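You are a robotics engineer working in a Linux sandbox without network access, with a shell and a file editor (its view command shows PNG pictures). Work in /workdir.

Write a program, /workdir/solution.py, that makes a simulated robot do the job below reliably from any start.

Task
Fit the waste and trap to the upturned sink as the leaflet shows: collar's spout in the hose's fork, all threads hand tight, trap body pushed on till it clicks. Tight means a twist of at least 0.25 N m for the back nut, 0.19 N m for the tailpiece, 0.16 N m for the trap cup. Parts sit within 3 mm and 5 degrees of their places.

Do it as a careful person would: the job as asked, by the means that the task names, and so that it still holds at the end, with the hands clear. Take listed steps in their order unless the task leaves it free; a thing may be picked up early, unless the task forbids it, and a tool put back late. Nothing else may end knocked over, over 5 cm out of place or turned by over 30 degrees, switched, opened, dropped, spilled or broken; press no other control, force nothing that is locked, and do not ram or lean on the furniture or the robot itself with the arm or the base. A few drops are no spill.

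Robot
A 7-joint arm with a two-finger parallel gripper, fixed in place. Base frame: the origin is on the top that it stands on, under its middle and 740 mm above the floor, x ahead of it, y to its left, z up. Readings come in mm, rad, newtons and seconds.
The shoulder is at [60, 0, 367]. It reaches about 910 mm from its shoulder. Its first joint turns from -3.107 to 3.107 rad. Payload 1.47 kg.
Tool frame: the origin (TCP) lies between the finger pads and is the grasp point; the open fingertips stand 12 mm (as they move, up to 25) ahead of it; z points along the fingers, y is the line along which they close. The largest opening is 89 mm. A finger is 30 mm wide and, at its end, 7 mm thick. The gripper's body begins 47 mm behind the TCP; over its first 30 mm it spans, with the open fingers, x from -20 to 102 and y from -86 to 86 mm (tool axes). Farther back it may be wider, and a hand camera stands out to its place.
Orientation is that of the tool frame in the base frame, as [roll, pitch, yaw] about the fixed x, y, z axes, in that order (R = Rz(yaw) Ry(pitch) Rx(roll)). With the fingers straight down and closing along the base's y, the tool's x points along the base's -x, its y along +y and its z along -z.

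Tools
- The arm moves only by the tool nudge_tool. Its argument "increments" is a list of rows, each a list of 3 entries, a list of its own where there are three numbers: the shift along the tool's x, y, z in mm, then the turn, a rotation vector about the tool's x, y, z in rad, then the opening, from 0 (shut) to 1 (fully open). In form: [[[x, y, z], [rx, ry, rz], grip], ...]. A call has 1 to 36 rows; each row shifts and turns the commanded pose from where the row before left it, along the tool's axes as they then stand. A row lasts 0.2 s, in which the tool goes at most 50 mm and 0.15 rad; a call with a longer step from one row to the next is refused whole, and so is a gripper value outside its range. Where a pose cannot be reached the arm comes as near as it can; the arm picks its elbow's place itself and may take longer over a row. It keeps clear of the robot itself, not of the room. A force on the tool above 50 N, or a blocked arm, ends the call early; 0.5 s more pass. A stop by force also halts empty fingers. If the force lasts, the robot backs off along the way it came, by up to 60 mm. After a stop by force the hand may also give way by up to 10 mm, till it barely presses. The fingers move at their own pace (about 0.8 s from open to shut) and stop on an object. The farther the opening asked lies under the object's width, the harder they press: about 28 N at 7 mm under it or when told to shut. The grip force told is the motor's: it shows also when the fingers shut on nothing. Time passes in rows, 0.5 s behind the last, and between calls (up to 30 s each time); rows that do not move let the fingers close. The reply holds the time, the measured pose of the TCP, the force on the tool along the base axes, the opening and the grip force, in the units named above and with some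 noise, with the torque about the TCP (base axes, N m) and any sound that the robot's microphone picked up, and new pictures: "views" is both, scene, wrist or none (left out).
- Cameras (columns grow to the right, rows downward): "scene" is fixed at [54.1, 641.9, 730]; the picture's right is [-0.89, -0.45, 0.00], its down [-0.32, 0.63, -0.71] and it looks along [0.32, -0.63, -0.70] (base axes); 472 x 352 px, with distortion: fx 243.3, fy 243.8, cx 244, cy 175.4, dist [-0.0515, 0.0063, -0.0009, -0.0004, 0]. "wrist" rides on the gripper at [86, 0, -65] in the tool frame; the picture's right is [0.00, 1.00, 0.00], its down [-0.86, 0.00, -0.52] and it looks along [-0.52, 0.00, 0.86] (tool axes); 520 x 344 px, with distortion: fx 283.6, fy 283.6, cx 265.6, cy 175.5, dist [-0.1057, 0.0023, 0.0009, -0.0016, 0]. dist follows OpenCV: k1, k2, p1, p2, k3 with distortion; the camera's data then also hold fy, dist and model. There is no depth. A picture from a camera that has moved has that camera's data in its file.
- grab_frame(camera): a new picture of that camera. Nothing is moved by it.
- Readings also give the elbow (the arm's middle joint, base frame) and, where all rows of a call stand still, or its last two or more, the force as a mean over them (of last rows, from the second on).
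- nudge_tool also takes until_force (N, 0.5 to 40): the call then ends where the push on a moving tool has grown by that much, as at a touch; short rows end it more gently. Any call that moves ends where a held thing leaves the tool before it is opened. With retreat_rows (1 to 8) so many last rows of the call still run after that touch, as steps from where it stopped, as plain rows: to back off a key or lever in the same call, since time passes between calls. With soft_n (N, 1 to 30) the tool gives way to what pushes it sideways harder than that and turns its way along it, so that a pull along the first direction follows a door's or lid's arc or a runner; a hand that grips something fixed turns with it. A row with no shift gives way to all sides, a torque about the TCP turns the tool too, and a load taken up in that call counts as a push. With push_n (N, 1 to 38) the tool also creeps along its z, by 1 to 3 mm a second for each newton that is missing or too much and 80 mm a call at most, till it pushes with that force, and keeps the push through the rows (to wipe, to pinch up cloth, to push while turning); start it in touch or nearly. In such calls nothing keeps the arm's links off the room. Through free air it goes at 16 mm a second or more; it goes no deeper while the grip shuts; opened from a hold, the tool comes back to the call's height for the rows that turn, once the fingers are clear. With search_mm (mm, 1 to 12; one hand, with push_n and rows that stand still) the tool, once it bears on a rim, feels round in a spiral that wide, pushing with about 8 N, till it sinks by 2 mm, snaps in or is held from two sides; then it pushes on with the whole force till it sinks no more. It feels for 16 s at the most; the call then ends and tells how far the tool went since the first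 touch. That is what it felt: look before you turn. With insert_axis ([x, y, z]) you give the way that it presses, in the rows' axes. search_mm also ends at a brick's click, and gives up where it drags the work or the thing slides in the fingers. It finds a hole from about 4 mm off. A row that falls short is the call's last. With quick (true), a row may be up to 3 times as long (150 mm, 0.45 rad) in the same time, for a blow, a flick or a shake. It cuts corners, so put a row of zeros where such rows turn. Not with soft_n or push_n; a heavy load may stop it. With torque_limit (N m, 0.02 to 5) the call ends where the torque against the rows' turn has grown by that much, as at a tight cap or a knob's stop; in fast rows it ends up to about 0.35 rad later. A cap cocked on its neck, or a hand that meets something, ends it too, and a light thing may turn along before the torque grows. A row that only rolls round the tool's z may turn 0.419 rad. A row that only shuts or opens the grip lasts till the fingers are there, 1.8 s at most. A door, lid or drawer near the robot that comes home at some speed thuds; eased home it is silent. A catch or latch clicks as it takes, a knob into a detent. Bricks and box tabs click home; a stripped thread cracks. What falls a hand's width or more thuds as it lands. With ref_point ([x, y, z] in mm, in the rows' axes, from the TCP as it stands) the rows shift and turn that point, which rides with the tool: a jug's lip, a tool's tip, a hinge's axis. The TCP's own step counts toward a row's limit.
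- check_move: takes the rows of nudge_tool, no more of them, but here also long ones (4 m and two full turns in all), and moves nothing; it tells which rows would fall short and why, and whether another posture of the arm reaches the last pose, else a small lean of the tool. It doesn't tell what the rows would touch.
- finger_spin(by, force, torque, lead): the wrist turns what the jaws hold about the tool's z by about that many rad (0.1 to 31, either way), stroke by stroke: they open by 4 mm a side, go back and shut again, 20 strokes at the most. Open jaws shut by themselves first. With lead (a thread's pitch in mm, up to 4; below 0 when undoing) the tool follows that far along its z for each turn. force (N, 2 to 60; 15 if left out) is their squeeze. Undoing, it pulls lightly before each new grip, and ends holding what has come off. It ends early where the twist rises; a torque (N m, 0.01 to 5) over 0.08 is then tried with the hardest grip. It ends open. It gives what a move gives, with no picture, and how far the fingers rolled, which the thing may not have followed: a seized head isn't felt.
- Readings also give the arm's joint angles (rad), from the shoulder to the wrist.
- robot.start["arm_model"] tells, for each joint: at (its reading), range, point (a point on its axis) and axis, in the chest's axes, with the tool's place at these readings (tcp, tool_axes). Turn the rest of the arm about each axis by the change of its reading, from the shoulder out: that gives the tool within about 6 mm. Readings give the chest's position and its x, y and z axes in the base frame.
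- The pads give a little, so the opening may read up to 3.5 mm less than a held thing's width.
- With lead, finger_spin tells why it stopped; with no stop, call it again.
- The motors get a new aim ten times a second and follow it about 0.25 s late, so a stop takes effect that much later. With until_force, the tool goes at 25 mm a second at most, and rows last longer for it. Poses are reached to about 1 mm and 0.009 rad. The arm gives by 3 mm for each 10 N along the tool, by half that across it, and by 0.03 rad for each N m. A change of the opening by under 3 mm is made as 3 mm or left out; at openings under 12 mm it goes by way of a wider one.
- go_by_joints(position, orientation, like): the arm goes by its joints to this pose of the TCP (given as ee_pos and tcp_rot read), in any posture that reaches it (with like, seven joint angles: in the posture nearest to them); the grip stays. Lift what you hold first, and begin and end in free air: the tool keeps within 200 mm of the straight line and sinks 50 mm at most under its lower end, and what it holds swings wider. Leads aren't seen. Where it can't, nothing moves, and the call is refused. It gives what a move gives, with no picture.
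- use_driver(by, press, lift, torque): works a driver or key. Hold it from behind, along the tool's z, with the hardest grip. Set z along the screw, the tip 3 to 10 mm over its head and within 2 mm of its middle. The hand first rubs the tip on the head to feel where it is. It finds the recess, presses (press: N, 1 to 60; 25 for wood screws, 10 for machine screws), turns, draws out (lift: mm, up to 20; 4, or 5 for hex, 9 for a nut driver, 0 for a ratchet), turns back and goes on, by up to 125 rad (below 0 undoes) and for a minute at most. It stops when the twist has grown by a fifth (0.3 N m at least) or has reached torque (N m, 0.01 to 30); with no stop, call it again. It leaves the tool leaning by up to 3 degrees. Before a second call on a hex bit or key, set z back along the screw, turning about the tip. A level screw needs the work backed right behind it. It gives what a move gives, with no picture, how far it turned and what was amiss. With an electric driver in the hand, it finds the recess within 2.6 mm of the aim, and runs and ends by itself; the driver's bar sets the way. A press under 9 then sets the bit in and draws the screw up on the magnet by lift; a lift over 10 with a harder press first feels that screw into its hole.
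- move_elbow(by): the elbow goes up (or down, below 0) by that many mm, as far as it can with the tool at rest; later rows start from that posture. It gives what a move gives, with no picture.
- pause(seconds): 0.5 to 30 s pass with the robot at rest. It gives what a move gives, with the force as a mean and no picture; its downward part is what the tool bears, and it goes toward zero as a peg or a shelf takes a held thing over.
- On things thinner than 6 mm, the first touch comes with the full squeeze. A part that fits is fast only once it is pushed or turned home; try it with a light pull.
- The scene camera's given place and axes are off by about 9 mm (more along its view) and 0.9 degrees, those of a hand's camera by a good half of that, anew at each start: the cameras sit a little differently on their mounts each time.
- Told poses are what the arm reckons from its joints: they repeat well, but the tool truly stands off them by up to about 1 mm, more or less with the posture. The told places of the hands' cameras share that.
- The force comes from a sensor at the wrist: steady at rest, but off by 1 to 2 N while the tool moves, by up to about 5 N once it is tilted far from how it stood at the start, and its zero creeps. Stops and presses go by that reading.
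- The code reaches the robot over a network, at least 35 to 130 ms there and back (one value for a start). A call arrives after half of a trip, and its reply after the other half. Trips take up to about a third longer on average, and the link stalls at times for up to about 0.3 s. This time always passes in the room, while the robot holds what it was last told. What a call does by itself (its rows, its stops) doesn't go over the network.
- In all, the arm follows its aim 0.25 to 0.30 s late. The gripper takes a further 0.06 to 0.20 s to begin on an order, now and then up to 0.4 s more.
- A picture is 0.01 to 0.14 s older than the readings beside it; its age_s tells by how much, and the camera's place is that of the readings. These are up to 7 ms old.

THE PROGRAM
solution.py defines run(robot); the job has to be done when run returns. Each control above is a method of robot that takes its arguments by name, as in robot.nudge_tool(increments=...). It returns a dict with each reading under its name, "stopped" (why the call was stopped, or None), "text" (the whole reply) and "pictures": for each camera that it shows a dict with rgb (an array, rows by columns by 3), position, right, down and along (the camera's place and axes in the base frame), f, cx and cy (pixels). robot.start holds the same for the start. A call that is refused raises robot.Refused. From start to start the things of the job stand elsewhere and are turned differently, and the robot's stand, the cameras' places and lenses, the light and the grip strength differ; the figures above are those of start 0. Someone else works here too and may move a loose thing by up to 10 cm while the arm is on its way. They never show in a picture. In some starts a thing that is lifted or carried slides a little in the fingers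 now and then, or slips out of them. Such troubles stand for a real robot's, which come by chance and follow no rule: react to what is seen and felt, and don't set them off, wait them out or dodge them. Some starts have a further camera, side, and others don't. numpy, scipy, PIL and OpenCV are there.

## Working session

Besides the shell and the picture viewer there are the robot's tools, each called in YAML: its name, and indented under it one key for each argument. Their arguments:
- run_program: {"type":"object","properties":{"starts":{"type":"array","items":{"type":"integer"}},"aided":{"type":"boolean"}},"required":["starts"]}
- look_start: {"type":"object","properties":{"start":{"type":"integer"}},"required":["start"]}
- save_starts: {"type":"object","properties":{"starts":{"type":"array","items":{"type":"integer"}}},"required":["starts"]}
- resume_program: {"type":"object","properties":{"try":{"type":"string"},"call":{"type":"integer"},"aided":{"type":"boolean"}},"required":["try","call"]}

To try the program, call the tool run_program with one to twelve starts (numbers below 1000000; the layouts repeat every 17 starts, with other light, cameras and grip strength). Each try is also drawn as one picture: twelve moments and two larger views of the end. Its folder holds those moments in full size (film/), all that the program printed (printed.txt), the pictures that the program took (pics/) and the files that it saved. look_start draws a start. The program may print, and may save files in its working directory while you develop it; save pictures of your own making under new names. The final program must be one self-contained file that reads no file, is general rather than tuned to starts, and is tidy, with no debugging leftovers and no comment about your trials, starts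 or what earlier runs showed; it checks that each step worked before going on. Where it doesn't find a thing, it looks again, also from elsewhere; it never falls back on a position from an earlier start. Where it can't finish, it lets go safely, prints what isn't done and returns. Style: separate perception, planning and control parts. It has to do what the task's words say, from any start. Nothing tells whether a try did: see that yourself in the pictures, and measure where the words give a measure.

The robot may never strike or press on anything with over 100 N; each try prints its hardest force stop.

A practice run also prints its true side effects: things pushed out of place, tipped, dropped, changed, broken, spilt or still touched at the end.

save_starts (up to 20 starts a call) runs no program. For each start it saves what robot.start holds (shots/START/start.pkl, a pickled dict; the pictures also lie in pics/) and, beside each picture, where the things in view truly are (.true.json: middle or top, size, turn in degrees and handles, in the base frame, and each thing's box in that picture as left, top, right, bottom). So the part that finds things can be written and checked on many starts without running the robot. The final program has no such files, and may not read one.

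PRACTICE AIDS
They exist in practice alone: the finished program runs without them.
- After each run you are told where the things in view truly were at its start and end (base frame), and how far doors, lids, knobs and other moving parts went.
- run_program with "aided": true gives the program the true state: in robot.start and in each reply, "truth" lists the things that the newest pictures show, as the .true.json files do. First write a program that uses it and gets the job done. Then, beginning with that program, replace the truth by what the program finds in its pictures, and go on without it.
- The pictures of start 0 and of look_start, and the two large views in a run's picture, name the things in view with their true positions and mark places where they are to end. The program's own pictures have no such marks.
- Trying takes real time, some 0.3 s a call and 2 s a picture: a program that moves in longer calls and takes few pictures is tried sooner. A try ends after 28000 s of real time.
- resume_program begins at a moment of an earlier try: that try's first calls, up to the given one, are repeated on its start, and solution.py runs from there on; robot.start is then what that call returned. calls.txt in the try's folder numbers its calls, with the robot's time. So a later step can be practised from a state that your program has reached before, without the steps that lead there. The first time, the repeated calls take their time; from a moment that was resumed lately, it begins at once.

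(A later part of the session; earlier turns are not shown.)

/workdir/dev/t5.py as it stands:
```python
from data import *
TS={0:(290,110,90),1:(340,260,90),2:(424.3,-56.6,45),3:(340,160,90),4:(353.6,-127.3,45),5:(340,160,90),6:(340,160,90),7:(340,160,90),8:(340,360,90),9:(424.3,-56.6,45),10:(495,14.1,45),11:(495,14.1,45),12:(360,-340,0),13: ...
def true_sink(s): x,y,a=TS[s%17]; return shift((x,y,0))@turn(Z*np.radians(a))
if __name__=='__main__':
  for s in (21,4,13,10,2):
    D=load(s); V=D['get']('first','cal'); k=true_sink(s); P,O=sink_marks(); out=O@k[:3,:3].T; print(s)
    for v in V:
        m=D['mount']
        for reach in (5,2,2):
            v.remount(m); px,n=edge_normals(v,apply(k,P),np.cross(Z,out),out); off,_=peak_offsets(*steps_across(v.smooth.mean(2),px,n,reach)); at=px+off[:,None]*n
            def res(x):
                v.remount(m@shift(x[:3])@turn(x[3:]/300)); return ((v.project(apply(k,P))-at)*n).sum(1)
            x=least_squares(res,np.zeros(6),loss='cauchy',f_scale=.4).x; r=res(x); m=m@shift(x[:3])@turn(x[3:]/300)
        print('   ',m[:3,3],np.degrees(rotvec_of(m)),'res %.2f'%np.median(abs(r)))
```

```bash
cd /workdir && cat src/h_control.py src/i_scout.py
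```

```text
# ======================================================================================
# Control
# ======================================================================================

class Setback(Exception):
    """A step did not go as planned, and can be tried again."""


class Arm:
    """The robot's controls in terms of poses, with the newest readings."""

    def __init__(self, robot):
        self.robot, self.reading = robot, robot.start
        self.asked_opening, self.clicked, self.cargo = FULLY_OPEN, False, None
        self.told_mount = self.mount = inverse(self.pose) @ told_place(robot.start['pictures']['wrist'])

    @property
    def pose(self):
        return make_pose(Rotation.from_euler('xyz', self.reading['tcp_rot']).as_matrix(), self.reading['ee_pos'])

    @property
    def joints(self):
        return np.array(self.reading['joint angles'], float)

    @property
    def opening(self):
        return float(self.reading['width'])

    def row(self, offset=(0, 0, 0), rotvec=(0, 0, 0)):
        return [[float(v) for v in offset], [float(v) for v in rotvec], float(self.asked_opening / FULLY_OPEN)]

    def call(self, control, **arguments):
        """Works a control; tells whether something stopped it."""
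        try:
            self.reading = getattr(self.robot, control)(**arguments)
        except self.robot.Refused as refusal:
            raise Setback(f'{control} was refused: {refusal}')
        sounds = ' '.join(line for line in self.reading['text'].split('\n') if 'heard' in line)
        self.clicked |= 'snap' in sounds or 'click' in sounds
        return bool(self.reading['stopped'])

    def nudge(self, rows, views='none', **options):
        return any(self.call('nudge_tool', increments=rows[first:first + 36], views=views, **options)
                   for first in range(0, len(rows), 36))

    def move(self, target, step=25.0, **options):
        """A straight move of the tool; tells whether something stopped it."""
        relative = inverse(self.pose) @ target
        offset, rotvec = relative[:3, 3], rotvec_of(relative)
        count = int(np.ceil(max(np.linalg.norm(offset) / step, np.linalg.norm(rotvec) / 0.12, 1)))
        rows = [self.row(offset @ turn(rotvec * i / count)[:3, :3] / count, rotvec / count) for i in range(count)]
        return self.nudge(rows, **options)

    def go(self, target):
        """A straight move through free air, which has to arrive."""
        self.move(target, 20.0)
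        if self.off(target) > 0.25:
            self.move(target)
        if self.off(target) > 2:
            raise Setback(f'the tool did not get where it was sent ({self.reading["stopped"]})')

    def off(self, target):
        relative = inverse(target) @ self.pose
        return np.linalg.norm(relative[:3, 3]) + 30 * np.linalg.norm(rotvec_of(relative))

    def feel(self, target, force, step=3.0):
        """A slow straight move that ends at a touch; tells how far short of the target it ended."""
        self.move(target, step, until_force=force)
        return np.linalg.norm(self.pose[:3, 3] - target[:3, 3])

    def feel_down(self, depth, force, step=2.0):
        return self.feel(shift(-Z * depth) @ self.pose, force, step)

    def feel_for_hole(self, force):
        """Feels around on a rim till the held part sinks in."""
        self.nudge([self.row()], push_n=force, search_mm=4, insert_axis=(-Z @ self.pose[:3, :3]).tolist())

    def back_off(self, offset):
        """Moves the tool by an offset in the base frame, as far as it goes freely; tells whether that is all the way."""
        return self.feel(shift(offset) @ self.pose, 12, 4.0) < 5

    def set_opening(self, opening):
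        self.asked_opening = float(np.clip(opening, 0, FULLY_OPEN))
        self.nudge([self.row()])

    def swing_to(self, joints):
        """A joint move in short legs, so that the arm keeps to the planned line. A refused leg is gone straight."""
        count = int(np.ceil(np.max(np.abs(joints - self.joints) / [0.7, 0.6, 0.8, 0.8, 1.5, 1.2, 3.2])))
        legs = np.linspace(self.joints, joints, count + 1)[1:]
        for leg, pose in zip(legs, tool_poses(legs)):
            try:
                stopped = self.call('go_by_joints', position=pose[:3, 3].tolist(), like=leg.tolist(),
                                    orientation=Rotation.from_matrix(pose[:3, :3]).as_euler('xyz').tolist())
            except Setback:
                stopped = self.move(pose)
            if stopped:
                raise Setback(f'the arm was stopped on its way ({self.reading["stopped"]})')

    def glide_along(self, line):
        """A slow move along a line of postures, so that a part that slips out is not flung away."""
        count = int(np.max(np.abs(line[-1] - line[0]) / [0.25, 0.25, 0.4, 0.4, 0.5, 0.5, 1.5])) + 1
        legs = line[np.linspace(0, len(line) - 1, count + 1).round().astype(int)[1:]]
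        for leg, pose, stray in zip(legs, tool_poses(legs), [0.35] * (count - 1) + [0.12]):
            if self.move(pose, 20.0):
                raise Setback(f'the arm was stopped on its way ({self.reading["stopped"]})')
            if np.abs(leg - self.joints).max() > stray:
                self.swing_to(leg)

    def travel(self, joints, solids):
        """Goes to a posture by a way that keeps the arm, the hand and what it holds clear of the solids."""
        carrying = self.cargo is not None
        lines = plan_path(self.joints, joints, self.cargo if carrying else hand_balls(FULLY_OPEN), solids, carrying)
        if lines is None:
            raise Setback('there is no free way for the arm')
        for line in lines:
            if carrying:
                self.glide_along(line)
            else:
                self.swing_to(line[-1])

    def look(self):
        self.nudge([self.row()], views='wrist')
        return View(self.reading['pictures']['wrist'], self.mount, self.pose, self.opening)

    def roll_to(self, angle):
        """Turns the empty hand about its axis till the last joint reads that angle."""
        count = int(abs(angle - self.joints[6]) / 0.4) + 1
        self.nudge([self.row(rotvec=Z * (angle - self.joints[6]) / count)] * count)

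    def turn_part(self, grasp, angle, push):
        """Turns the held part clockwise about its own axis, pressing it on."""
        count = int(angle / 0.14)
        step = inverse(grasp.pose) @ turn(-Z * angle / count) @ grasp.pose
        return self.nudge([self.row(step[:3, 3], rotvec_of(step))] * count, push_n=push, torque_limit=0.3)

    def twist(self):
        """The torque with which the hand turns what it holds clockwise, as the median of a few readings."""
        readings = []
        for _ in range(3):
            self.nudge([self.row()])
            readings.append(-self.pose[:3, 2] @ self.reading['torque'])
        return np.median(readings)


# ======================================================================================
# The job
# ======================================================================================

SURE, LIKELY = 0.1, 0.04
SEARCH_ORDER = [BODY, TAILPIECE, COLLAR, CUP, NUT, WASHER, SEAL, DIP_TUBE]
# Where a lost part is sought in turn, in the sink's frame with x toward the part's own board.
HAUNTS = np.array([(0, 0, 100), (350, -20, 30), (200, 220, 30), (500, 150, 30), (520, -100, 30), (-350, -20, 30),
                   (-200, 220, 30), (-120, -180, 60), (150, -180, 60), (-520, 50, 30), (0, 0, 100), (300, 20, 30)])


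class Scout:
    """Takes the hand camera to where things can be seen, and keeps the bench's record."""

    def __init__(self, arm):
        self.arm, self.bench, self.bare_sink = arm, None, []
        self.rng = np.random.default_rng(0)

    def look_from(self, postures, solids):
        views = []
        for joints in postures:
            self.arm.travel(joints, solids)
            views.append(self.arm.look())
        return views

    def look_at(self, targets, distance, apart):
        solids = self.bench.solids() + [Solid(self.bench.sink, [UNSEEN])]
        return self.coloured(self.look_from(plan_views(targets, distance, self.arm.joints, solids, apart), solids))

    def coloured(self, views):
        for view in views:
            read_colours(view, self.bench.sink)
        return views

    def sink_guesses(self):
        """Where the sink may be, by the scene camera, and then by the hand camera looking around."""
        yield from match_sink(View(self.arm.robot.start['pictures']['scene']))
        for heading in (0.5, -0.5, 1.2):
            lookout = turn(Z * heading) @ shift((380, 0, 480)) @ tool_down(np.pi)
            self.arm.swing_to(solve_joints(lookout[None])[0][0])
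            yield from match_sink(self.arm.look())[:1]

    def find_sink(self):
        for guess in self.sink_guesses():
            try:
                return self.measure_sink(guess)
            except Setback as setback:
                print(f'looking for the sink: {setback}')
        raise Setback('the sink was not found')

    def measure_sink(self, guess):
        """Measures the sink and the camera's mount: from afar, then turning the hand right above the waste."""
        arm, self.bench = self.arm, Bench(guess)
        arm.mount = arm.told_mount
        views = self.look_at([apply(guess, (-20, 0, 150))], 330, 0.6)
        if not views:
            raise Setback('the camera cannot be brought there')
        self.bench.sink, weights = match_sink(views[0])[0], [0.3]
        for height, rolls in ((None, ()), (110, (-2.1, 0, 2.1)), (45, (2.4, 0.8, -0.8, -2.4))):
            if rolls:
                self.bench.posture = plan_station(self.bench)
                if self.bench.posture is None:
                    raise Setback('it is out of reach')
                postures = plan_orbit(self.bench, apply(self.bench.sink, Z * (WASTE_TOP + height)), rolls)
                views += self.look_from(postures, self.bench.solids())
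                weights += [1 if height < 50 else 0.5] * len(rolls)
            self.bench.sink, arm.mount, shares = calibrate(views, weights, self.bench.sink, arm.told_mount, arm.mount)
            if np.median(shares) < 0.6:
                raise Setback('its waste and pad are not where they should be')

    def search(self, parts, views, middle, reach, height=120):
        """Records those of the parts that show in the views within reach of the middle, below that height."""
        bench = self.bench
        region = grid_points(middle * (1, 1, 0) - (reach, reach, -2), middle * (1, 1, 0) + (reach, reach, height), 6.0)
        region = region[np.abs(heights_above(bench.sink, region) - 40) < 45]
        region = region[distance_to([Solid(bench.sink, [LEAFLET]), Solid(np.eye(4), ROBOT_STAND)], region) > 10]
        for part in parts:
            bench.loose.pop(part, None)
        for solid in bench.parts():
            discount(views, solid)
        for least in (0.15, LIKELY):
            for part in [part for part in SEARCH_ORDER if part in parts and part not in bench.loose]:
                sighting = best_fit(part, rough_poses(part, views, region, bench.sink, self.rng), views, bench.blockers(part))
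                if sighting.score > least:
                    bench.loose[part] = sighting.pose
                    discount(views, part.solid(sighting.pose))

    def survey(self, parts, middle):
        """Looks over the part of the bench around a point."""
        corners = np.array([(-60, -80, 0), (60, -80, 0), (60, 80, 0), (-60, 80, 0)]) @ self.bench.sink[:3, :3].T
        views = self.look_at(middle + corners, 390, 0.45)
        if len(views) > 1:
            self.search(parts, views, middle, 300)

    def survey_sink(self, parts):
        """Looks for parts on and around the steel, by what has changed since the pictures of the bare sink."""
        views = self.look_from([joints for joints, _ in self.bare_sink], self.bench.solids())
        for view, (_, before) in zip(views, self.bare_sink):
            read_colours(view, self.bench.sink, before)
        self.search(parts, views, self.bench.sink[:3, 3], 270, 350)

    def survey_bench(self):
        """Takes pictures of the bare sink, and finds the parts around both boards."""
        solids = self.bench.solids() + [Solid(self.bench.sink, [UNSEEN, FULL_STACK])]
        postures = plan_views(apply(self.bench.sink, [(0, 0, 100)] * 3), 400, self.arm.joints, solids)
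        self.bare_sink = list(zip(postures, self.look_from(postures, solids)))
        for parts, side in ((TRAP_PARTS, 1), (WASTE_PARTS, -1)):
            self.survey(parts, apply(self.bench.sink, (350 * side, -20, 30)))

    def examine(self, part):
        """Measures a part from close by, where it was last seen or near there; tells whether it shows."""
        pose = self.bench.loose[part]
        views = self.look_at([part.middle(pose)] * 2, 215, 0.7)
        if not views:
            return False
        sighting = best_fit(part, [pose], views, self.bench.blockers(part))
        if sighting.score > SURE:
            self.bench.loose[part] = sighting.pose
            return True
        self.search([part], views, part.middle(pose), 150)
        return part in self.bench.loose and apart(part, self.bench.loose[part], pose) < 25

    def inspect(self, part):
        """Measures a part on the stack from two sides; tells whether it shows there."""
        bench, pose = self.bench, self.bench.loose[part]
        top = max(bench.entry(part)[2], part.seat + bench.lift(part, pose) + part.height)
        rolls = np.array([1.57, -1.57]) * (1 if self.arm.joints[6] > 0 else -1)
        views = self.look_from(plan_orbit(bench, (*bench.entry(part)[:2], top + 50), rolls), bench.solids())
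        sighting = best_fit(part, [pose], views, bench.blockers(part), Slack(np.eye(3), (2, 2, 3), (0.03, 0.03, 0.1)))
        if sighting.score < SURE:
            lifts = np.arange(0, bench.entry(part)[2] - part.seat + 12, 6) - bench.lift(part, pose)
            sighting = best_fit(part, [shift(Z * lift) @ pose for lift in lifts], views, bench.blockers(part))
        if sighting.score > SURE:
            bench.loose[part] = sighting.pose
        return sighting.score > SURE

    def find(self, part, hint=None):
        """The pose of a loose part, or None. It is sought where it was last seen, on its board, and all over the bench."""
        bench = self.bench
        if self.confirm(part):
            return bench.loose[part]
        company, side = (TRAP_PARTS, 1) if part in TRAP_PARTS else (WASTE_PARTS, -1)
        haunts = [hint] * (hint is not None) + list(apply(bench.sink, HAUNTS * (side, 1, 1)))
        for middle in haunts:
            missing = [other for other in company if other not in {**bench.fitted, **bench.loose}]
            if heights_above(bench.sink, middle * (1, 1, 0)) < -100:
                self.survey_sink(missing)
            else:
                self.survey(missing, middle)
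            if self.confirm(part):
                return bench.loose[part]
        return None

    def confirm(self, part):
        """Whether a close look bears out the part's recorded pose, or one nearby. If not, the record is dropped."""
        bench = self.bench
        for _ in range(3):
            if part not in bench.loose:
                break
            if bench.on_stack(part, bench.loose[part]) and self.inspect(part) or self.examine(part):
                return True
        bench.loose.pop(part, None)
        return False

    def recheck(self, part, pose):
        """The part's pose as seen from where the hand hovers over it."""
        views = self.coloured([self.arm.look()])
        sighting = best_fit(part, [pose], views, self.bench.blockers(part), Slack(np.eye(3), (2, 2, 1), (0.03,) * 3))
        if sighting.score < LIKELY or apart(part, sighting.pose, pose) > 6:
            raise Setback('it has moved')
        return sighting.pose

    def in_hand(self, part, grasp):
        """The grasp as it really is: the part may have slid and tilted between the pads."""
        view, tool = self.arm.look(), self.arm.pose
        slack = Slack(tool[:3, :3], (5, 2 if part is SEAL else 0.7, 5), (0.1 if part is SEAL else 0.02, 0.2, 0.1))
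        blockers, pad = self.bench.blockers(part), Z * (fingertip(grasp.width) - 8)
        sighting = best_fit(part, [tool @ inverse(grasp.pose)], [view], blockers, slack)
        if sighting.score < 0.18:
            down = unit(-tool[2, :3] * (1, 0, 1))
            ways = [Z] if down[2] > 0.97 else [Z, down]
            slides = [X * 5, X * -5, X * 0] + [way * length for way in ways for length in (5, 10, 15, 20, 26)]
            slips = [shift(pad + slide) @ turn(Y * tilt) @ shift(-pad) for slide, tilt in product(slides, (-0.25, 0, 0.25))]
            slipped = best_fit(part, [tool @ slip @ inverse(grasp.pose) for slip in slips], [view], blockers, slack)
            sighting = slipped if slipped.score > sighting.score + 0.03 else sighting
        if sighting.score < LIKELY:
            raise Setback('it does not show between the fingers')
        return grasp._replace(pose=inverse(sighting.pose) @ tool)
```

```bash
cd /workdir && cat src/j_fitter.py dev/tail_dbg.py dev/tail_drop.py dev/t30.py
```

```text
# part, grasp: what the hand holds, and how; tool, joints, pose: where it was taken
Load = namedtuple('Load', 'part grasp tool joints pose')


class Fitter:
    """Takes the parts one by one and fits them."""

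    def __init__(self, arm, scout):
        self.arm, self.scout, self.bench = arm, scout, scout.bench
        self.load, self.fastened = None, set()

    def fit(self, part):
        """Works on a part till it is seen in its seat, trying again after setbacks; tells whether it is done."""
        bench, tried, hint, spun = self.bench, [], None, False
        for _ in range(14):
            try:
                pose = self.scout.find(part, hint)
                if pose is None:
                    print(f'{part.name}: it is nowhere to be seen')
                    return False
                if bench.is_seated(part, pose) and (part in self.fastened or part not in FASTENED):
                    bench.fitted[part] = bench.loose.pop(part)
                    return True
                hint = part.middle(pose)
                spun = bench.is_threaded_on(part, pose, -1.5 if spun else 2)
                if spun:
                    self.arm.travel(plan_orbit(bench, hint + Z * (part.height / 2 + 40), [0])[0], bench.solids())
                    self.screw_down(part, bench.lift(part, pose))
                else:
                    self.pick(part, pose, tried)
                    self.put()
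            except Exception as trouble:
                print(f'{part.name}: {trouble}')
                hint = self.recover(hint)
        return False

    def record(self, load):
        self.load, self.arm.cargo = load, load and carried_balls(load.part, load.grasp)

    def held_pose(self):
        return self.arm.pose @ inverse(self.load.grasp.pose)

    def lift(self):
        return self.bench.lift(self.load.part, self.held_pose())

    def check_grip(self, width):
        if abs(self.arm.opening - width) > 4:
            raise Setback(f'the fingers hold {self.arm.opening:.0f} mm, not {width:.0f}')

    def grip(self, width):
        self.arm.set_opening(width - 14)
        self.check_grip(width)

    def check_load(self):
        """Checks that the part is still held, and measures how."""
        part, grasp = self.load[:2]
        self.check_grip(grasp.width)
        self.record(self.load._replace(grasp=self.scout.in_hand(part, grasp)))

    def pick(self, part, pose, tried):
        """Takes the part and lifts it."""
        arm, picking = self.arm, plan_picking(self.bench, part, pose, tried)
        if picking is None:
            raise Setback('the hand cannot get at it')
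        grasp = picking.grasp
        tried.append(picking.pose @ grasp.pose)
        arm.travel(picking.joints, self.bench.solids())
        arm.set_opening(opening_for(grasp.width))
        pose = self.bench.loose[part] = self.scout.recheck(part, picking.pose)
        arm.go(pose @ grasp.pose @ shift(-45 * Z))
        if arm.feel(pose @ grasp.pose, 5) > 3:
            raise Setback('the fingers met something on the way down')
        self.grip(grasp.width)
        self.record(Load(part, grasp, arm.pose, arm.joints, self.bench.loose.pop(part)))
        if not arm.back_off(25 * Z):
            raise Setback('it does not come free')
        arm.move(shift(Z * (LIFT - 25)) @ arm.pose, 15)
        self.check_load()

    def put(self):
        """Brings the held part to its place, and fastens it there if it is held for that."""
        part, grasp = self.load[:2]
        placing = plan_placing(self.bench, part, grasp)
        if placing is None:
            raise Setback('it cannot be put down as it is held')
        self.arm.travel(placing.joints, self.bench.solids())
        self.arm.clicked = False
        self.lower(placing.place)
        if grasp.final and part in TWISTS:
            self.start_thread()
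            lift = self.lift()
            self.let_go(self.held_pose())
            self.screw_down(part, lift)
            return
        if grasp.final and part is BODY:
            self.align()
            self.push_home()
        self.let_go(self.bench.seat(part) if grasp.final and part in (SEAL, BODY) else self.held_pose())
        self.withdraw()

    def let_go(self, pose=None):
        """Opens the fingers, and records where the held part is left."""
        if self.load and pose is not None:
            self.bench.loose[self.load.part] = pose
        self.arm.set_opening(opening_for(self.load.grasp.width if self.load else self.arm.opening))
        self.record(None)

    def withdraw(self):
        arm = self.arm
        arm.back_off(-30 * arm.pose[:3, 2])
        arm.move(arm.pose @ shift(-Z * (HOVER - 30)))

    def lower(self, place):
        """Lowers the held part by touch till it rests in place, or on the start of its thread or catch."""
        arm, margin = self.arm, 15 if place.spot else 3

        def gap():
            self.check_grip(self.load.grasp.width)
            return self.held_pose()[2, 3] - place.pose[2, 3]

        for _ in range(1 if place.spot else 3):
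            self.check_load()
            arm.go(shift(Z * (place.rise - 12)) @ place.pose @ self.load.grasp.pose)
            for force, around in [(4, False)] + [(7, False), (8, True), (6, False)] * (not place.spot):
                if around:
                    arm.feel_for_hole(force)
                else:
                    arm.feel_down(gap() + 6, force)
                if gap() < margin:
                    return
            arm.back_off(Z * (place.rise - gap()))
        if place.spot:
            self.bench.spots.remove(place.spot)
        raise Setback('it does not go into its place')

    def align(self):
        """Turns the held part about its axis till it is seen to face as in its seat."""
        for _ in range(4):
            self.check_load()
            pose = self.held_pose()
            angle = rotvec_of(self.bench.seat(self.load.part) @ inverse(pose))[2]
            if abs(angle) < 0.025:
                return
            self.arm.move(shift(pose[:3, 3]) @ turn(Z * angle) @ shift(-pose[:3, 3]) @ self.arm.pose)
        raise Setback('it does not turn the right way')

    def push_home(self):
        """Pushes the trap body onto the tailpiece till it clicks."""
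        for force in (36, 40):
            self.arm.feel_down(16, force, 1.5)
            if self.arm.clicked:
                self.fastened.add(BODY)
                return
        raise Setback('it did not click')

    def start_thread(self):
        """Turns the part as it is held, and checks that the thread draws it on."""
        before, angle = self.lift(), min(5.0, 2.7 - self.arm.joints[6])
        self.arm.turn_part(self.load.grasp, angle, 4)
        if before - self.lift() < 0.4 * PITCH * angle / (2 * np.pi):
            raise Setback('its thread does not take')

    def screw_down(self, part, lift):
        """Takes a part that stands on its thread, so far above its seat, squarely, spins it down and tightens it."""
        arm, hold, seat = self.arm, HOLDS[part][0], self.bench.seat(part)
        arm.set_opening(opening_for(hold.width))
        tool = shift(seat[:3, 3] + Z * lift) @ hold_pose(hold, np.arctan2(arm.pose[1, 0], arm.pose[0, 0]))
        arm.go(shift(Z * (arm.pose[2, 3] - tool[2, 3])) @ tool)
        if arm.feel(tool, 5) > 3:
            raise Setback('the fingers met something on the way down')
        for _ in range(5):
            if arm.call('finger_spin', by=12, force=15, torque=0.12, lead=PITCH) or 'twist' in arm.reading['text']:
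                break
        self.bench.loose[part] = seat
        self.tighten(hold.width, TWISTS[part])
        self.fastened.add(part)
        self.let_go()
        self.withdraw()

    def tighten(self, width, wanted):
        """Turns the part in small steps till the wrist feels the wanted twist."""
        arm = self.arm
        for _ in range(3):
            arm.set_opening(opening_for(width))
            arm.roll_to(-1.0)
            rest = arm.twist()
            self.grip(width)
            twist = 0
            while arm.joints[6] < 2.0:
                angle = 0.04 if twist > 0.08 else 0.12
                arm.nudge([arm.row(Z * PITCH * angle / (2 * np.pi), Z * angle)])
                twist = arm.twist() - rest
                if twist > wanted:
                    return
        raise Setback('it does not come tight')

    def put_back(self):
        """Leaves the held part where it was taken, or where it is if it does not come away from there."""
        arm, load = self.arm, self.load
        if arm.off(load.tool) > 10 and arm.back_off(25 * Z):
            arm.travel(solve_joints((shift(45 * Z) @ load.tool)[None], load.joints)[0][0], self.bench.solids())
            arm.feel(shift(-3 * Z) @ load.tool, 4, 2.0)
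            self.let_go(load.pose)
        else:
            self.let_go(self.held_pose())

    def recover(self, hint):
        """Frees the hand after a setback; returns where the part should be sought."""
        arm = self.arm
        try:
            arm.set_opening(arm.asked_opening)
            if self.load and arm.opening < max(self.load.grasp.width - 11, 4):
                part, pose = self.load.part, self.held_pose()
                hint = part.middle(pose) * (1, 1, 0) + 60 * Z
                self.let_go(shift(-Z * self.lift()) @ pose if self.bench.on_stack(part, pose) else None)
            elif self.load:
                self.put_back()
            else:
                self.let_go()
            self.withdraw()
        except Setback as setback:
            print(f'freeing the hand: {setback}')
        return hint


def run(robot):
    arm = Arm(robot)
    scout, left = Scout(arm), WASTE_PARTS + TRAP_PARTS
    try:
        scout.find_sink()
        scout.survey_bench()
        fitter = Fitter(arm, scout)
        while left and fitter.fit(left[0]):
            print(f'{left.pop(0).name}: fitted')
    except Exception as trouble:
        print(trouble)
    print('not done: ' + ', '.join(part.name for part in left) if left else 'The waste and trap are fitted.')
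import pickle,time,traceback
np.set_printoptions(precision=1,suppress=True,linewidth=200)
LOG=open('log.txt','w'); SHOTS=[]; G={}
def log(*a): print('%5.0f'%G['arm'].reading['clock'] if 'arm' in G else '',*a,file=LOG,flush=True)
def _terr(part,pose):
    t={t['name']:t for t in G.get('truth') or []}.get(part.name)
    if not t or pose is None: return ''
    tilt=np.degrees(angle_between(pose[:3,2],Z)); tt=t['tilt']
    if part in REVERSIBLE: tilt,tt=min(tilt,180-tilt),min(tt,180-tt)
    return 'err %s tilt %.1f/%s'%(part.middle(pose)-t['centre'],tilt,tt)+('' if part.round else ' yaw %.1f/%s'%(np.degrees(np.arctan2(pose[1,0],pose[0,0])),t['yaw']))+' true %s'%t['centre']
_call=Arm.call
def call(self,control,**k):
    G['arm']=self; G['n']=G.get('n',0)+1
    try: r=_call(self,control,**k)
    except Setback as e: log('   #%d REFUSED'%G['n'],e,self.joints.round(2).tolist(),np.round(k.get('like',0),2).tolist()); raise
    L=self.reading
    if L.get('truth'): G['truth']=list({t['name']:t for t in (G.get('truth') or [])+L['truth']}.values())
    keep=[l for l in L['text'].split('\n') if not l.startswith(('clock','ee_pos','tcp_rot','ft_force','torque:','width','gripper_force','joint','elbow','chest','mean force','wrist','scene','stops so far'))]
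    o={a:b for a,b in k.items() if a not in('increments','views','position','orientation','like','insert_axis')}
    if o or keep and any(keep) and k.get('views')!='wrist': log('   #%d'%G['n'],control,o,np.array(L['ee_pos']),'F',L['ft_force'],'T',L['torque'],'w',L['width'],'|'.join(keep).replace('the force on the tool changed by as much as was asked; the commanded pose now lies on the row\'s line, as far along as the tool got','TOUCH')[:260])
    return r
Arm.call=call
_look=Arm.look
def look(self):
    v=_look(self); v.n=len(SHOTS); p=dict(self.reading['pictures']['wrist']); p['rgb']=None
    SHOTS.append(dict(call=G['n'],png=cv2.imencode('.png',v.rgb.astype(np.uint8))[1],pic=p,tool=v.tool,w=v.opening,mount=self.mount,truth=self.reading.get('truth'))); return v
Arm.look=look
FITS=[]
_best=best_fit
def best_fit(part,guesses,views,blockers,slack=LOOSE):
    import sys
    t=time.time(); s=_best(part,guesses,views,blockers,slack); who=sys._getframe(1).f_code.co_name
    log('  %d:%s'%(len(FITS),sys._getframe(2).f_code.co_name if who=='search' else who)+'+'*(who=='search'),part.name,'%.2f'%s.score,_terr(part,s.pose),'(%d guesses, %.1fs)'%(len(guesses),time.time()-t) if len(guesses)!=1 else 'moved %s %s'%((part.middle(s.pose)-part.middle(guesses[0]))@slack.axes,np.degrees(rotvec_of(s.pose@inverse(guesses[0]))@slack.axes)))
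    FITS.append(dict(by=sys._getframe(2).f_code.co_name,who=who,col=bool(views and views[0].shares),part=part.name,pose=s.pose,score=s.score,guess=guesses[0] if len(guesses) else None,views=[v.n for v in views],slack=tuple(slack),sink=G['scout'].bench.sink,others={p.name:q for p,q in {**G['scout'].bench.loose,**G['scout'].bench.fitted}.items()})); return s
_cal=calibrate
def calibrate(*a):
    r=_cal(*a); d=inverse(a[3])@r[1]; log('cal',r[0][:2,3].round(2).tolist(),'%.2f'%np.degrees(rotvec_of(r[0]))[2],d[:3,3],np.degrees(rotvec_of(d)).round(2).tolist(),np.round(r[2],2).tolist()); return r
_pp=plan_picking
def plan_picking(bench,part,pose,tried):
    t=time.time(); k=_pp(bench,part,pose,tried)
    log('PICK #%d'%G['n'],part.name,k and 'final %s w %s gc %.1f lean %.0f tilt %.0f cost %.1f'%(k.grasp.final,k.grasp.width,k.grasp.cost,np.degrees(angle_between(k.grasp.pose[:3,2],-Z)),np.degrees(angle_between((k.pose@k.grasp.pose)[:3,2],-Z)),k.cost),k and k.joints,'%.1fs'%(time.time()-t)); return k
_pl=plan_placing
def plan_placing(bench,part,grasp):
    import sys
    k=_pl(bench,part,grasp)
    if sys._getframe(1).f_code.co_name=='put': log('PLACE #%d'%G['n'],k and (k.place.spot,k.joints,round(k.cost,1)))
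    return k
_si=Scout.__init__
def si(self,arm): G['scout']=self; _si(self,arm)
Scout.__init__=si
_tw=Arm.twist
def tw(self):
    r=_tw(self); log('   twist %.3f j7 %.2f'%(r,self.joints[6]),'F',self.reading['ft_force']); return r
Arm.twist=tw
_print=print
def print(*a,**k):
    _print(*a,**k)
    if 'file' not in k: log('>>>',*a)
    import sys
    if 'file' not in k and sys.exc_info()[0] not in (None,Setback): log(traceback.format_exc())
_run=run
def run(robot):
    t=time.time()
    try: _run(robot)
    except BaseException: _print(traceback.format_exc()[-500:]); log(traceback.format_exc())
    _print('calls',G['n'],'pics',len(SHOTS),'clock %.0f real %.0f'%(G['arm'].reading['clock'],time.time()-t))
    pickle.dump(dict(shots=SHOTS,fits=FITS),open('dbg.pkl','wb'))
# test of the recovery: lets go of each part once, somewhere on its way
_travel=Arm.travel; DROPPED=set(); DRNG=np.random.default_rng()
_fi=Fitter.__init__
def fi(self,*a): G['fitter']=self; _fi(self,*a)
Fitter.__init__=fi
def travel(self,joints,solids):
    import sys
    load=G.get('fitter') and G['fitter'].load
    if load and load.part not in DROPPED and sys._getframe(1).f_code.co_name=='put':
        DROPPED.add(load.part); lines=plan_path(self.joints,joints,self.cargo,solids,True)
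        P=np.vstack(lines); T=tool_poses(P)[:,:3,3]; d=np.r_[0,np.cumsum(np.linalg.norm(np.diff(T,axis=0),axis=1))]; k=max(3,np.searchsorted(d,d[-1]*DRNG.uniform(.3,.93)))
        for i,line in enumerate(lines):
            if k>20*i+2: self.glide_along(line[:k-20*i])
        way=unit(T[min(k+2,len(T)-1)]-T[k-2])@self.pose[:3,:3]*15; held=self.asked_opening; a=self.row(way); self.asked_opening=load.grasp.width+10
        self.nudge([a]+[self.row(way*.7)]*2); log('DROP',load.part.name,apply(inverse(G['scout'].bench.sink),self.pose[:3,3])); self.set_opening(held)
        raise Setback('let go for a test')
    _travel(self,joints,solids)
Arm.travel=travel
# how often is a dropped part out of the hand's reach?  t30.py SEED N
from t5 import *
def surface(p):
    return np.vstack([t.rim(r,h,40) for t in p.tubes for r in (t.outer,t.inner) if r for h in np.linspace(t.low,t.high,max(2,int((t.high-t.low)/6)))])-p.centre
def drop(p,rng,lo,hi):
    S=surface(p); R=random_rotations(p,1,rng)[0] if rng.random()<.6 else turn(Z*rng.uniform(0,7))[:3,:3]; xy0=xy=rng.uniform(lo,hi)
    def h(R,xy): return -heights_above(np.eye(4),S@R.T+np.r_[xy,0]).min()
    z=h(R,xy)
    for st in np.geomspace(.12,.01,500):
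        R2=turn(rng.normal(0,st,3)*(1,1,.2))[:3,:3]@R; xy2=xy+rng.normal(0,st*22,2); z2=h(R2,xy2)
        if z2+.1*np.linalg.norm(xy2-xy)<z: R,xy,z=R2,xy2,z2
    return about_centre(p,R[None],np.r_[xy,z][None])[0]
def cases(seed,n):
    rng=np.random.default_rng(seed); out=[]
    for i in range(n):
        p=PARTS[i%8]; side=1 if p in TRAP_PARTS else -1; s=int(rng.integers(17))
        lo,hi=((150,-150),(330,120)) if rng.random()<.7 else ((40,-110),(160,110))
        lo,hi=(lo,hi) if side>0 else ((-hi[0],lo[1]),(-lo[0],hi[1]))
        out.append((p.name,s,drop(p,rng,lo,hi)))
    return out
def bench_for(p,s):
    b=Bench(true_sink(s)); b.posture=plan_station(b)
    for q in PARTS[:PARTS.index(p)]: b.fitted[q]=b.seat(q)
    return b
if __name__=='__main__':
    import os; f='/workdir/v/drops%s.pkl'%sys.argv[1]
    if not os.path.exists(f): pickle.dump(cases(int(sys.argv[1]),int(sys.argv[2])),open(f,'wb'))
    C=pickle.load(open(f,'rb')); bad=0; T=[]
    for i,(n,s,pose) in enumerate(C):
        if len(sys.argv)>3 and i not in eval(sys.argv[3]): continue
        p=BYNAME[n]; b=bench_for(p,s); b.loose[p]=b.sink@pose; t=time.time(); k=plan_picking(b,p,b.loose[p],[]); T.append(time.time()-t)
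        if k is None: bad+=1; print(i,n,s,p.middle(pose).round(),'axis',pose[:3,2].round(1),flush=True)
    print('bad',bad,'of',len(T),'max time %.1f'%max(T))
```

```bash
cd /workdir && ls; ls -d */036* 2>/dev/null; cat dev/t5.py dev/reg.py dev/dbg.py dev/data.py
```

```text
dev
pics
runs
shots
solution.py
src
start0
up.py
v
runs/036_start19
runs/036_start32
from data import *
TS={0:(290,110,90),1:(340,260,90),2:(424.3,-56.6,45),3:(340,160,90),4:(353.6,-127.3,45),5:(340,160,90),6:(340,160,90),7:(340,160,90),8:(340,360,90),9:(424.3,-56.6,45),10:(495,14.1,45),11:(495,14.1,45),12:(360,-340,0),13:(340,210,90),14:(290,410,90),15:(340,110,90),16:(340,210,90)}
def true_sink(s): x,y,a=TS[s%17]; return shift((x,y,0))@turn(Z*np.radians(a))
if __name__=='__main__':
  for s in (21,4,13,10,2):
    D=load(s); V=D['get']('first','cal'); k=true_sink(s); P,O=sink_marks(); out=O@k[:3,:3].T; print(s)
    for v in V:
        m=D['mount']
        for reach in (5,2,2):
            v.remount(m); px,n=edge_normals(v,apply(k,P),np.cross(Z,out),out); off,_=peak_offsets(*steps_across(v.smooth.mean(2),px,n,reach)); at=px+off[:,None]*n
            def res(x):
                v.remount(m@shift(x[:3])@turn(x[3:]/300)); return ((v.project(apply(k,P))-at)*n).sum(1)
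            x=least_squares(res,np.zeros(6),loss='cauchy',f_scale=.4).x; r=res(x); m=m@shift(x[:3])@turn(x[3:]/300)
        print('   ',m[:3,3],np.degrees(rotvec_of(m)),'res %.2f'%np.median(abs(r)))
# re-run recorded single-guess fits with the present code
from dbg import *
import collections
R=collections.defaultdict(list)
for r in sys.argv[2:]:
    D=dbg(r)
    for i,f in enumerate(D['fits']):
        if f['who'] not in sys.argv[1].split(',') or f['guess'] is None or not f['views']: continue
        f,p,V,bl=D['fit'](i); s=best_fit(p,[f['pose'] if f['who']=='search' else f['guess']],V,bl,Slack(*f['slack']))
        T=[t for v in V for t in v.truth or [] if t['name']==p.name]
        e=np.linalg.norm(p.middle(s.pose)-T[-1]['centre']) if T else 99; e0=np.linalg.norm(p.middle(f['pose'])-T[-1]['centre']) if T else 99
        R[f['who'],p.name,e<5].append((s.score,f['score'],e,e0,f'{r}:{i}'))
for k in sorted(R):
    a=np.array([x[:4] for x in R[k]]); w=min(R[k]) if k[2] else max(R[k])
    print('%-8s %-16s %-5s n%3d  score %s %.2f (was %.2f) med %.2f (%.2f)  err med %.2f (%.2f) max %.1f (%.1f) %s'%(*k,len(a),'min' if k[2] else 'MAX',w[0],a[:,1].min() if k[2] else a[:,1].max(),*np.median(a,0),a[:,2].max(),a[:,3].max(),w[4]))
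from data import *
def run_dir(r): return glob.glob(f'/workdir/runs/{r}*')[0]
def dbg(r):
    D=pickle.load(open(run_dir(r)+'/dbg.pkl','rb'))
    def view(n,sink=None):
        s=D['shots'][n]; p=dict(s['pic']); p['rgb']=cv2.imdecode(s['png'],1); v=View(p,s['mount'],s['tool'],s['w']); v.n=n; v.truth=s['truth']
        if sink is not None: read_colours(v,sink)
        return v
    D['view']=view
    def fit(i):
        f=D['fits'][i]; b=Bench(f['sink']); b.loose={BYNAME[n]:p for n,p in f['others'].items()}; p=BYNAME[f['part']]
        return f,p,[view(n,f['sink'] if f.get('col',1) else None) for n in f['views']],b.blockers(p)
    D['fit']=fit
    return D
if __name__=='__main__':
    # dbg.py RUN shots 1 2 3 | dbg.py RUN fits 4 5
    ims=[]; mode=sys.argv[2]; D=dbg(sys.argv[1])
    for a in sys.argv[3:]:
        if ':' in a: r,a=a.split(':'); D=dbg(r)
        i=int(a)
        if mode=='shots': ims.append(label(bgr(D['view'](i)),'%d #%d'%(i,D['shots'][i]['call'])))
        else:
            f,p,V,_=D['fit'](i)
            for v in V[:2]: ims.append(label(draw(v,p,f['pose'],size=390),'%d %s %.2f s%d'%(i,f['who'],f['score'],v.n)))
    grid(ims,3 if mode=='shots' else 4)
import sys,glob,pickle,time; sys.path.insert(0,'/workdir/dev')
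from lib import *
np.set_printoptions(precision=2,suppress=True,linewidth=170)
SURVEYS={int(f.split('start')[1].split('/')[0]):f for f in sorted(glob.glob('/workdir/runs/02[012]_*/views.pkl'))}
def oldview(v,D): return View(v['pic'],inverse(v['tool'])@told_place(v['pic'])@D['mount'],v['tool'],v['w'])
def load(s):
    import gc; gc.collect()
    D=pickle.load(open(SURVEYS[s],'rb'))
    for v in D['views']: v['v']=oldview(v,D)
    D['get']=lambda *tags:[v['v'] for v in D['views'] if v['tag'] in tags]
    return D
def grid(ims,cols,fn='/workdir/v/a.png'):
    ims=list(ims)
    while len(ims)%cols: ims.append(ims[0]*0)
    cv2.imwrite(fn,np.vstack([np.hstack(ims[i:i+cols]) for i in range(0,len(ims),cols)]))
def bgr(v): return np.ascontiguousarray(v.rgb[...,::-1]).astype(np.uint8)
def label(im,t): cv2.putText(im,str(t),(4,16),0,.5,(0,255,0),1,cv2.LINE_AA); return im
PARTS=WASTE_PARTS+TRAP_PARTS
BYNAME={p.name:p for p in PARTS}
def draw(v,part,pose,S=None,size=260,col=(0,255,0)):
    P,_,_,b=outline(part,apply(inverse(pose),v.eye)); u=v.project(apply(pose,P))
    m=(u.min(0)+u.max(0))/2; h=(u.max(0)-u.min(0)).max()/2+10; S=size/2/h
    im=cv2.warpAffine(bgr(v),np.array([[S,0,size/2-S*m[0]],[0,S,size/2-S*m[1]]]),(size,size),flags=cv2.INTER_CUBIC)
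    for p,k in zip(size/2+(u-m)*S,b): cv2.circle(im,tuple(map(int,np.round(p))),1,col if k else (255,0,255),-1)
    return im
def err(part,pose,t):
    c=part.middle(pose); tilt=np.degrees(angle_between(pose[:3,2],Z))
    if part in (SEAL,WASHER,NUT,DIP_TUBE): tilt=min(tilt,180-tilt); tt=min(t['tilt'],180-t['tilt'])
    else: tt=t['tilt']
    yaw=0 if part.round else (np.degrees(np.arctan2(pose[1,0],pose[0,0]))-t['yaw']+180)%360-180
    return np.r_[c-t['centre'],tilt-tt,yaw]
```

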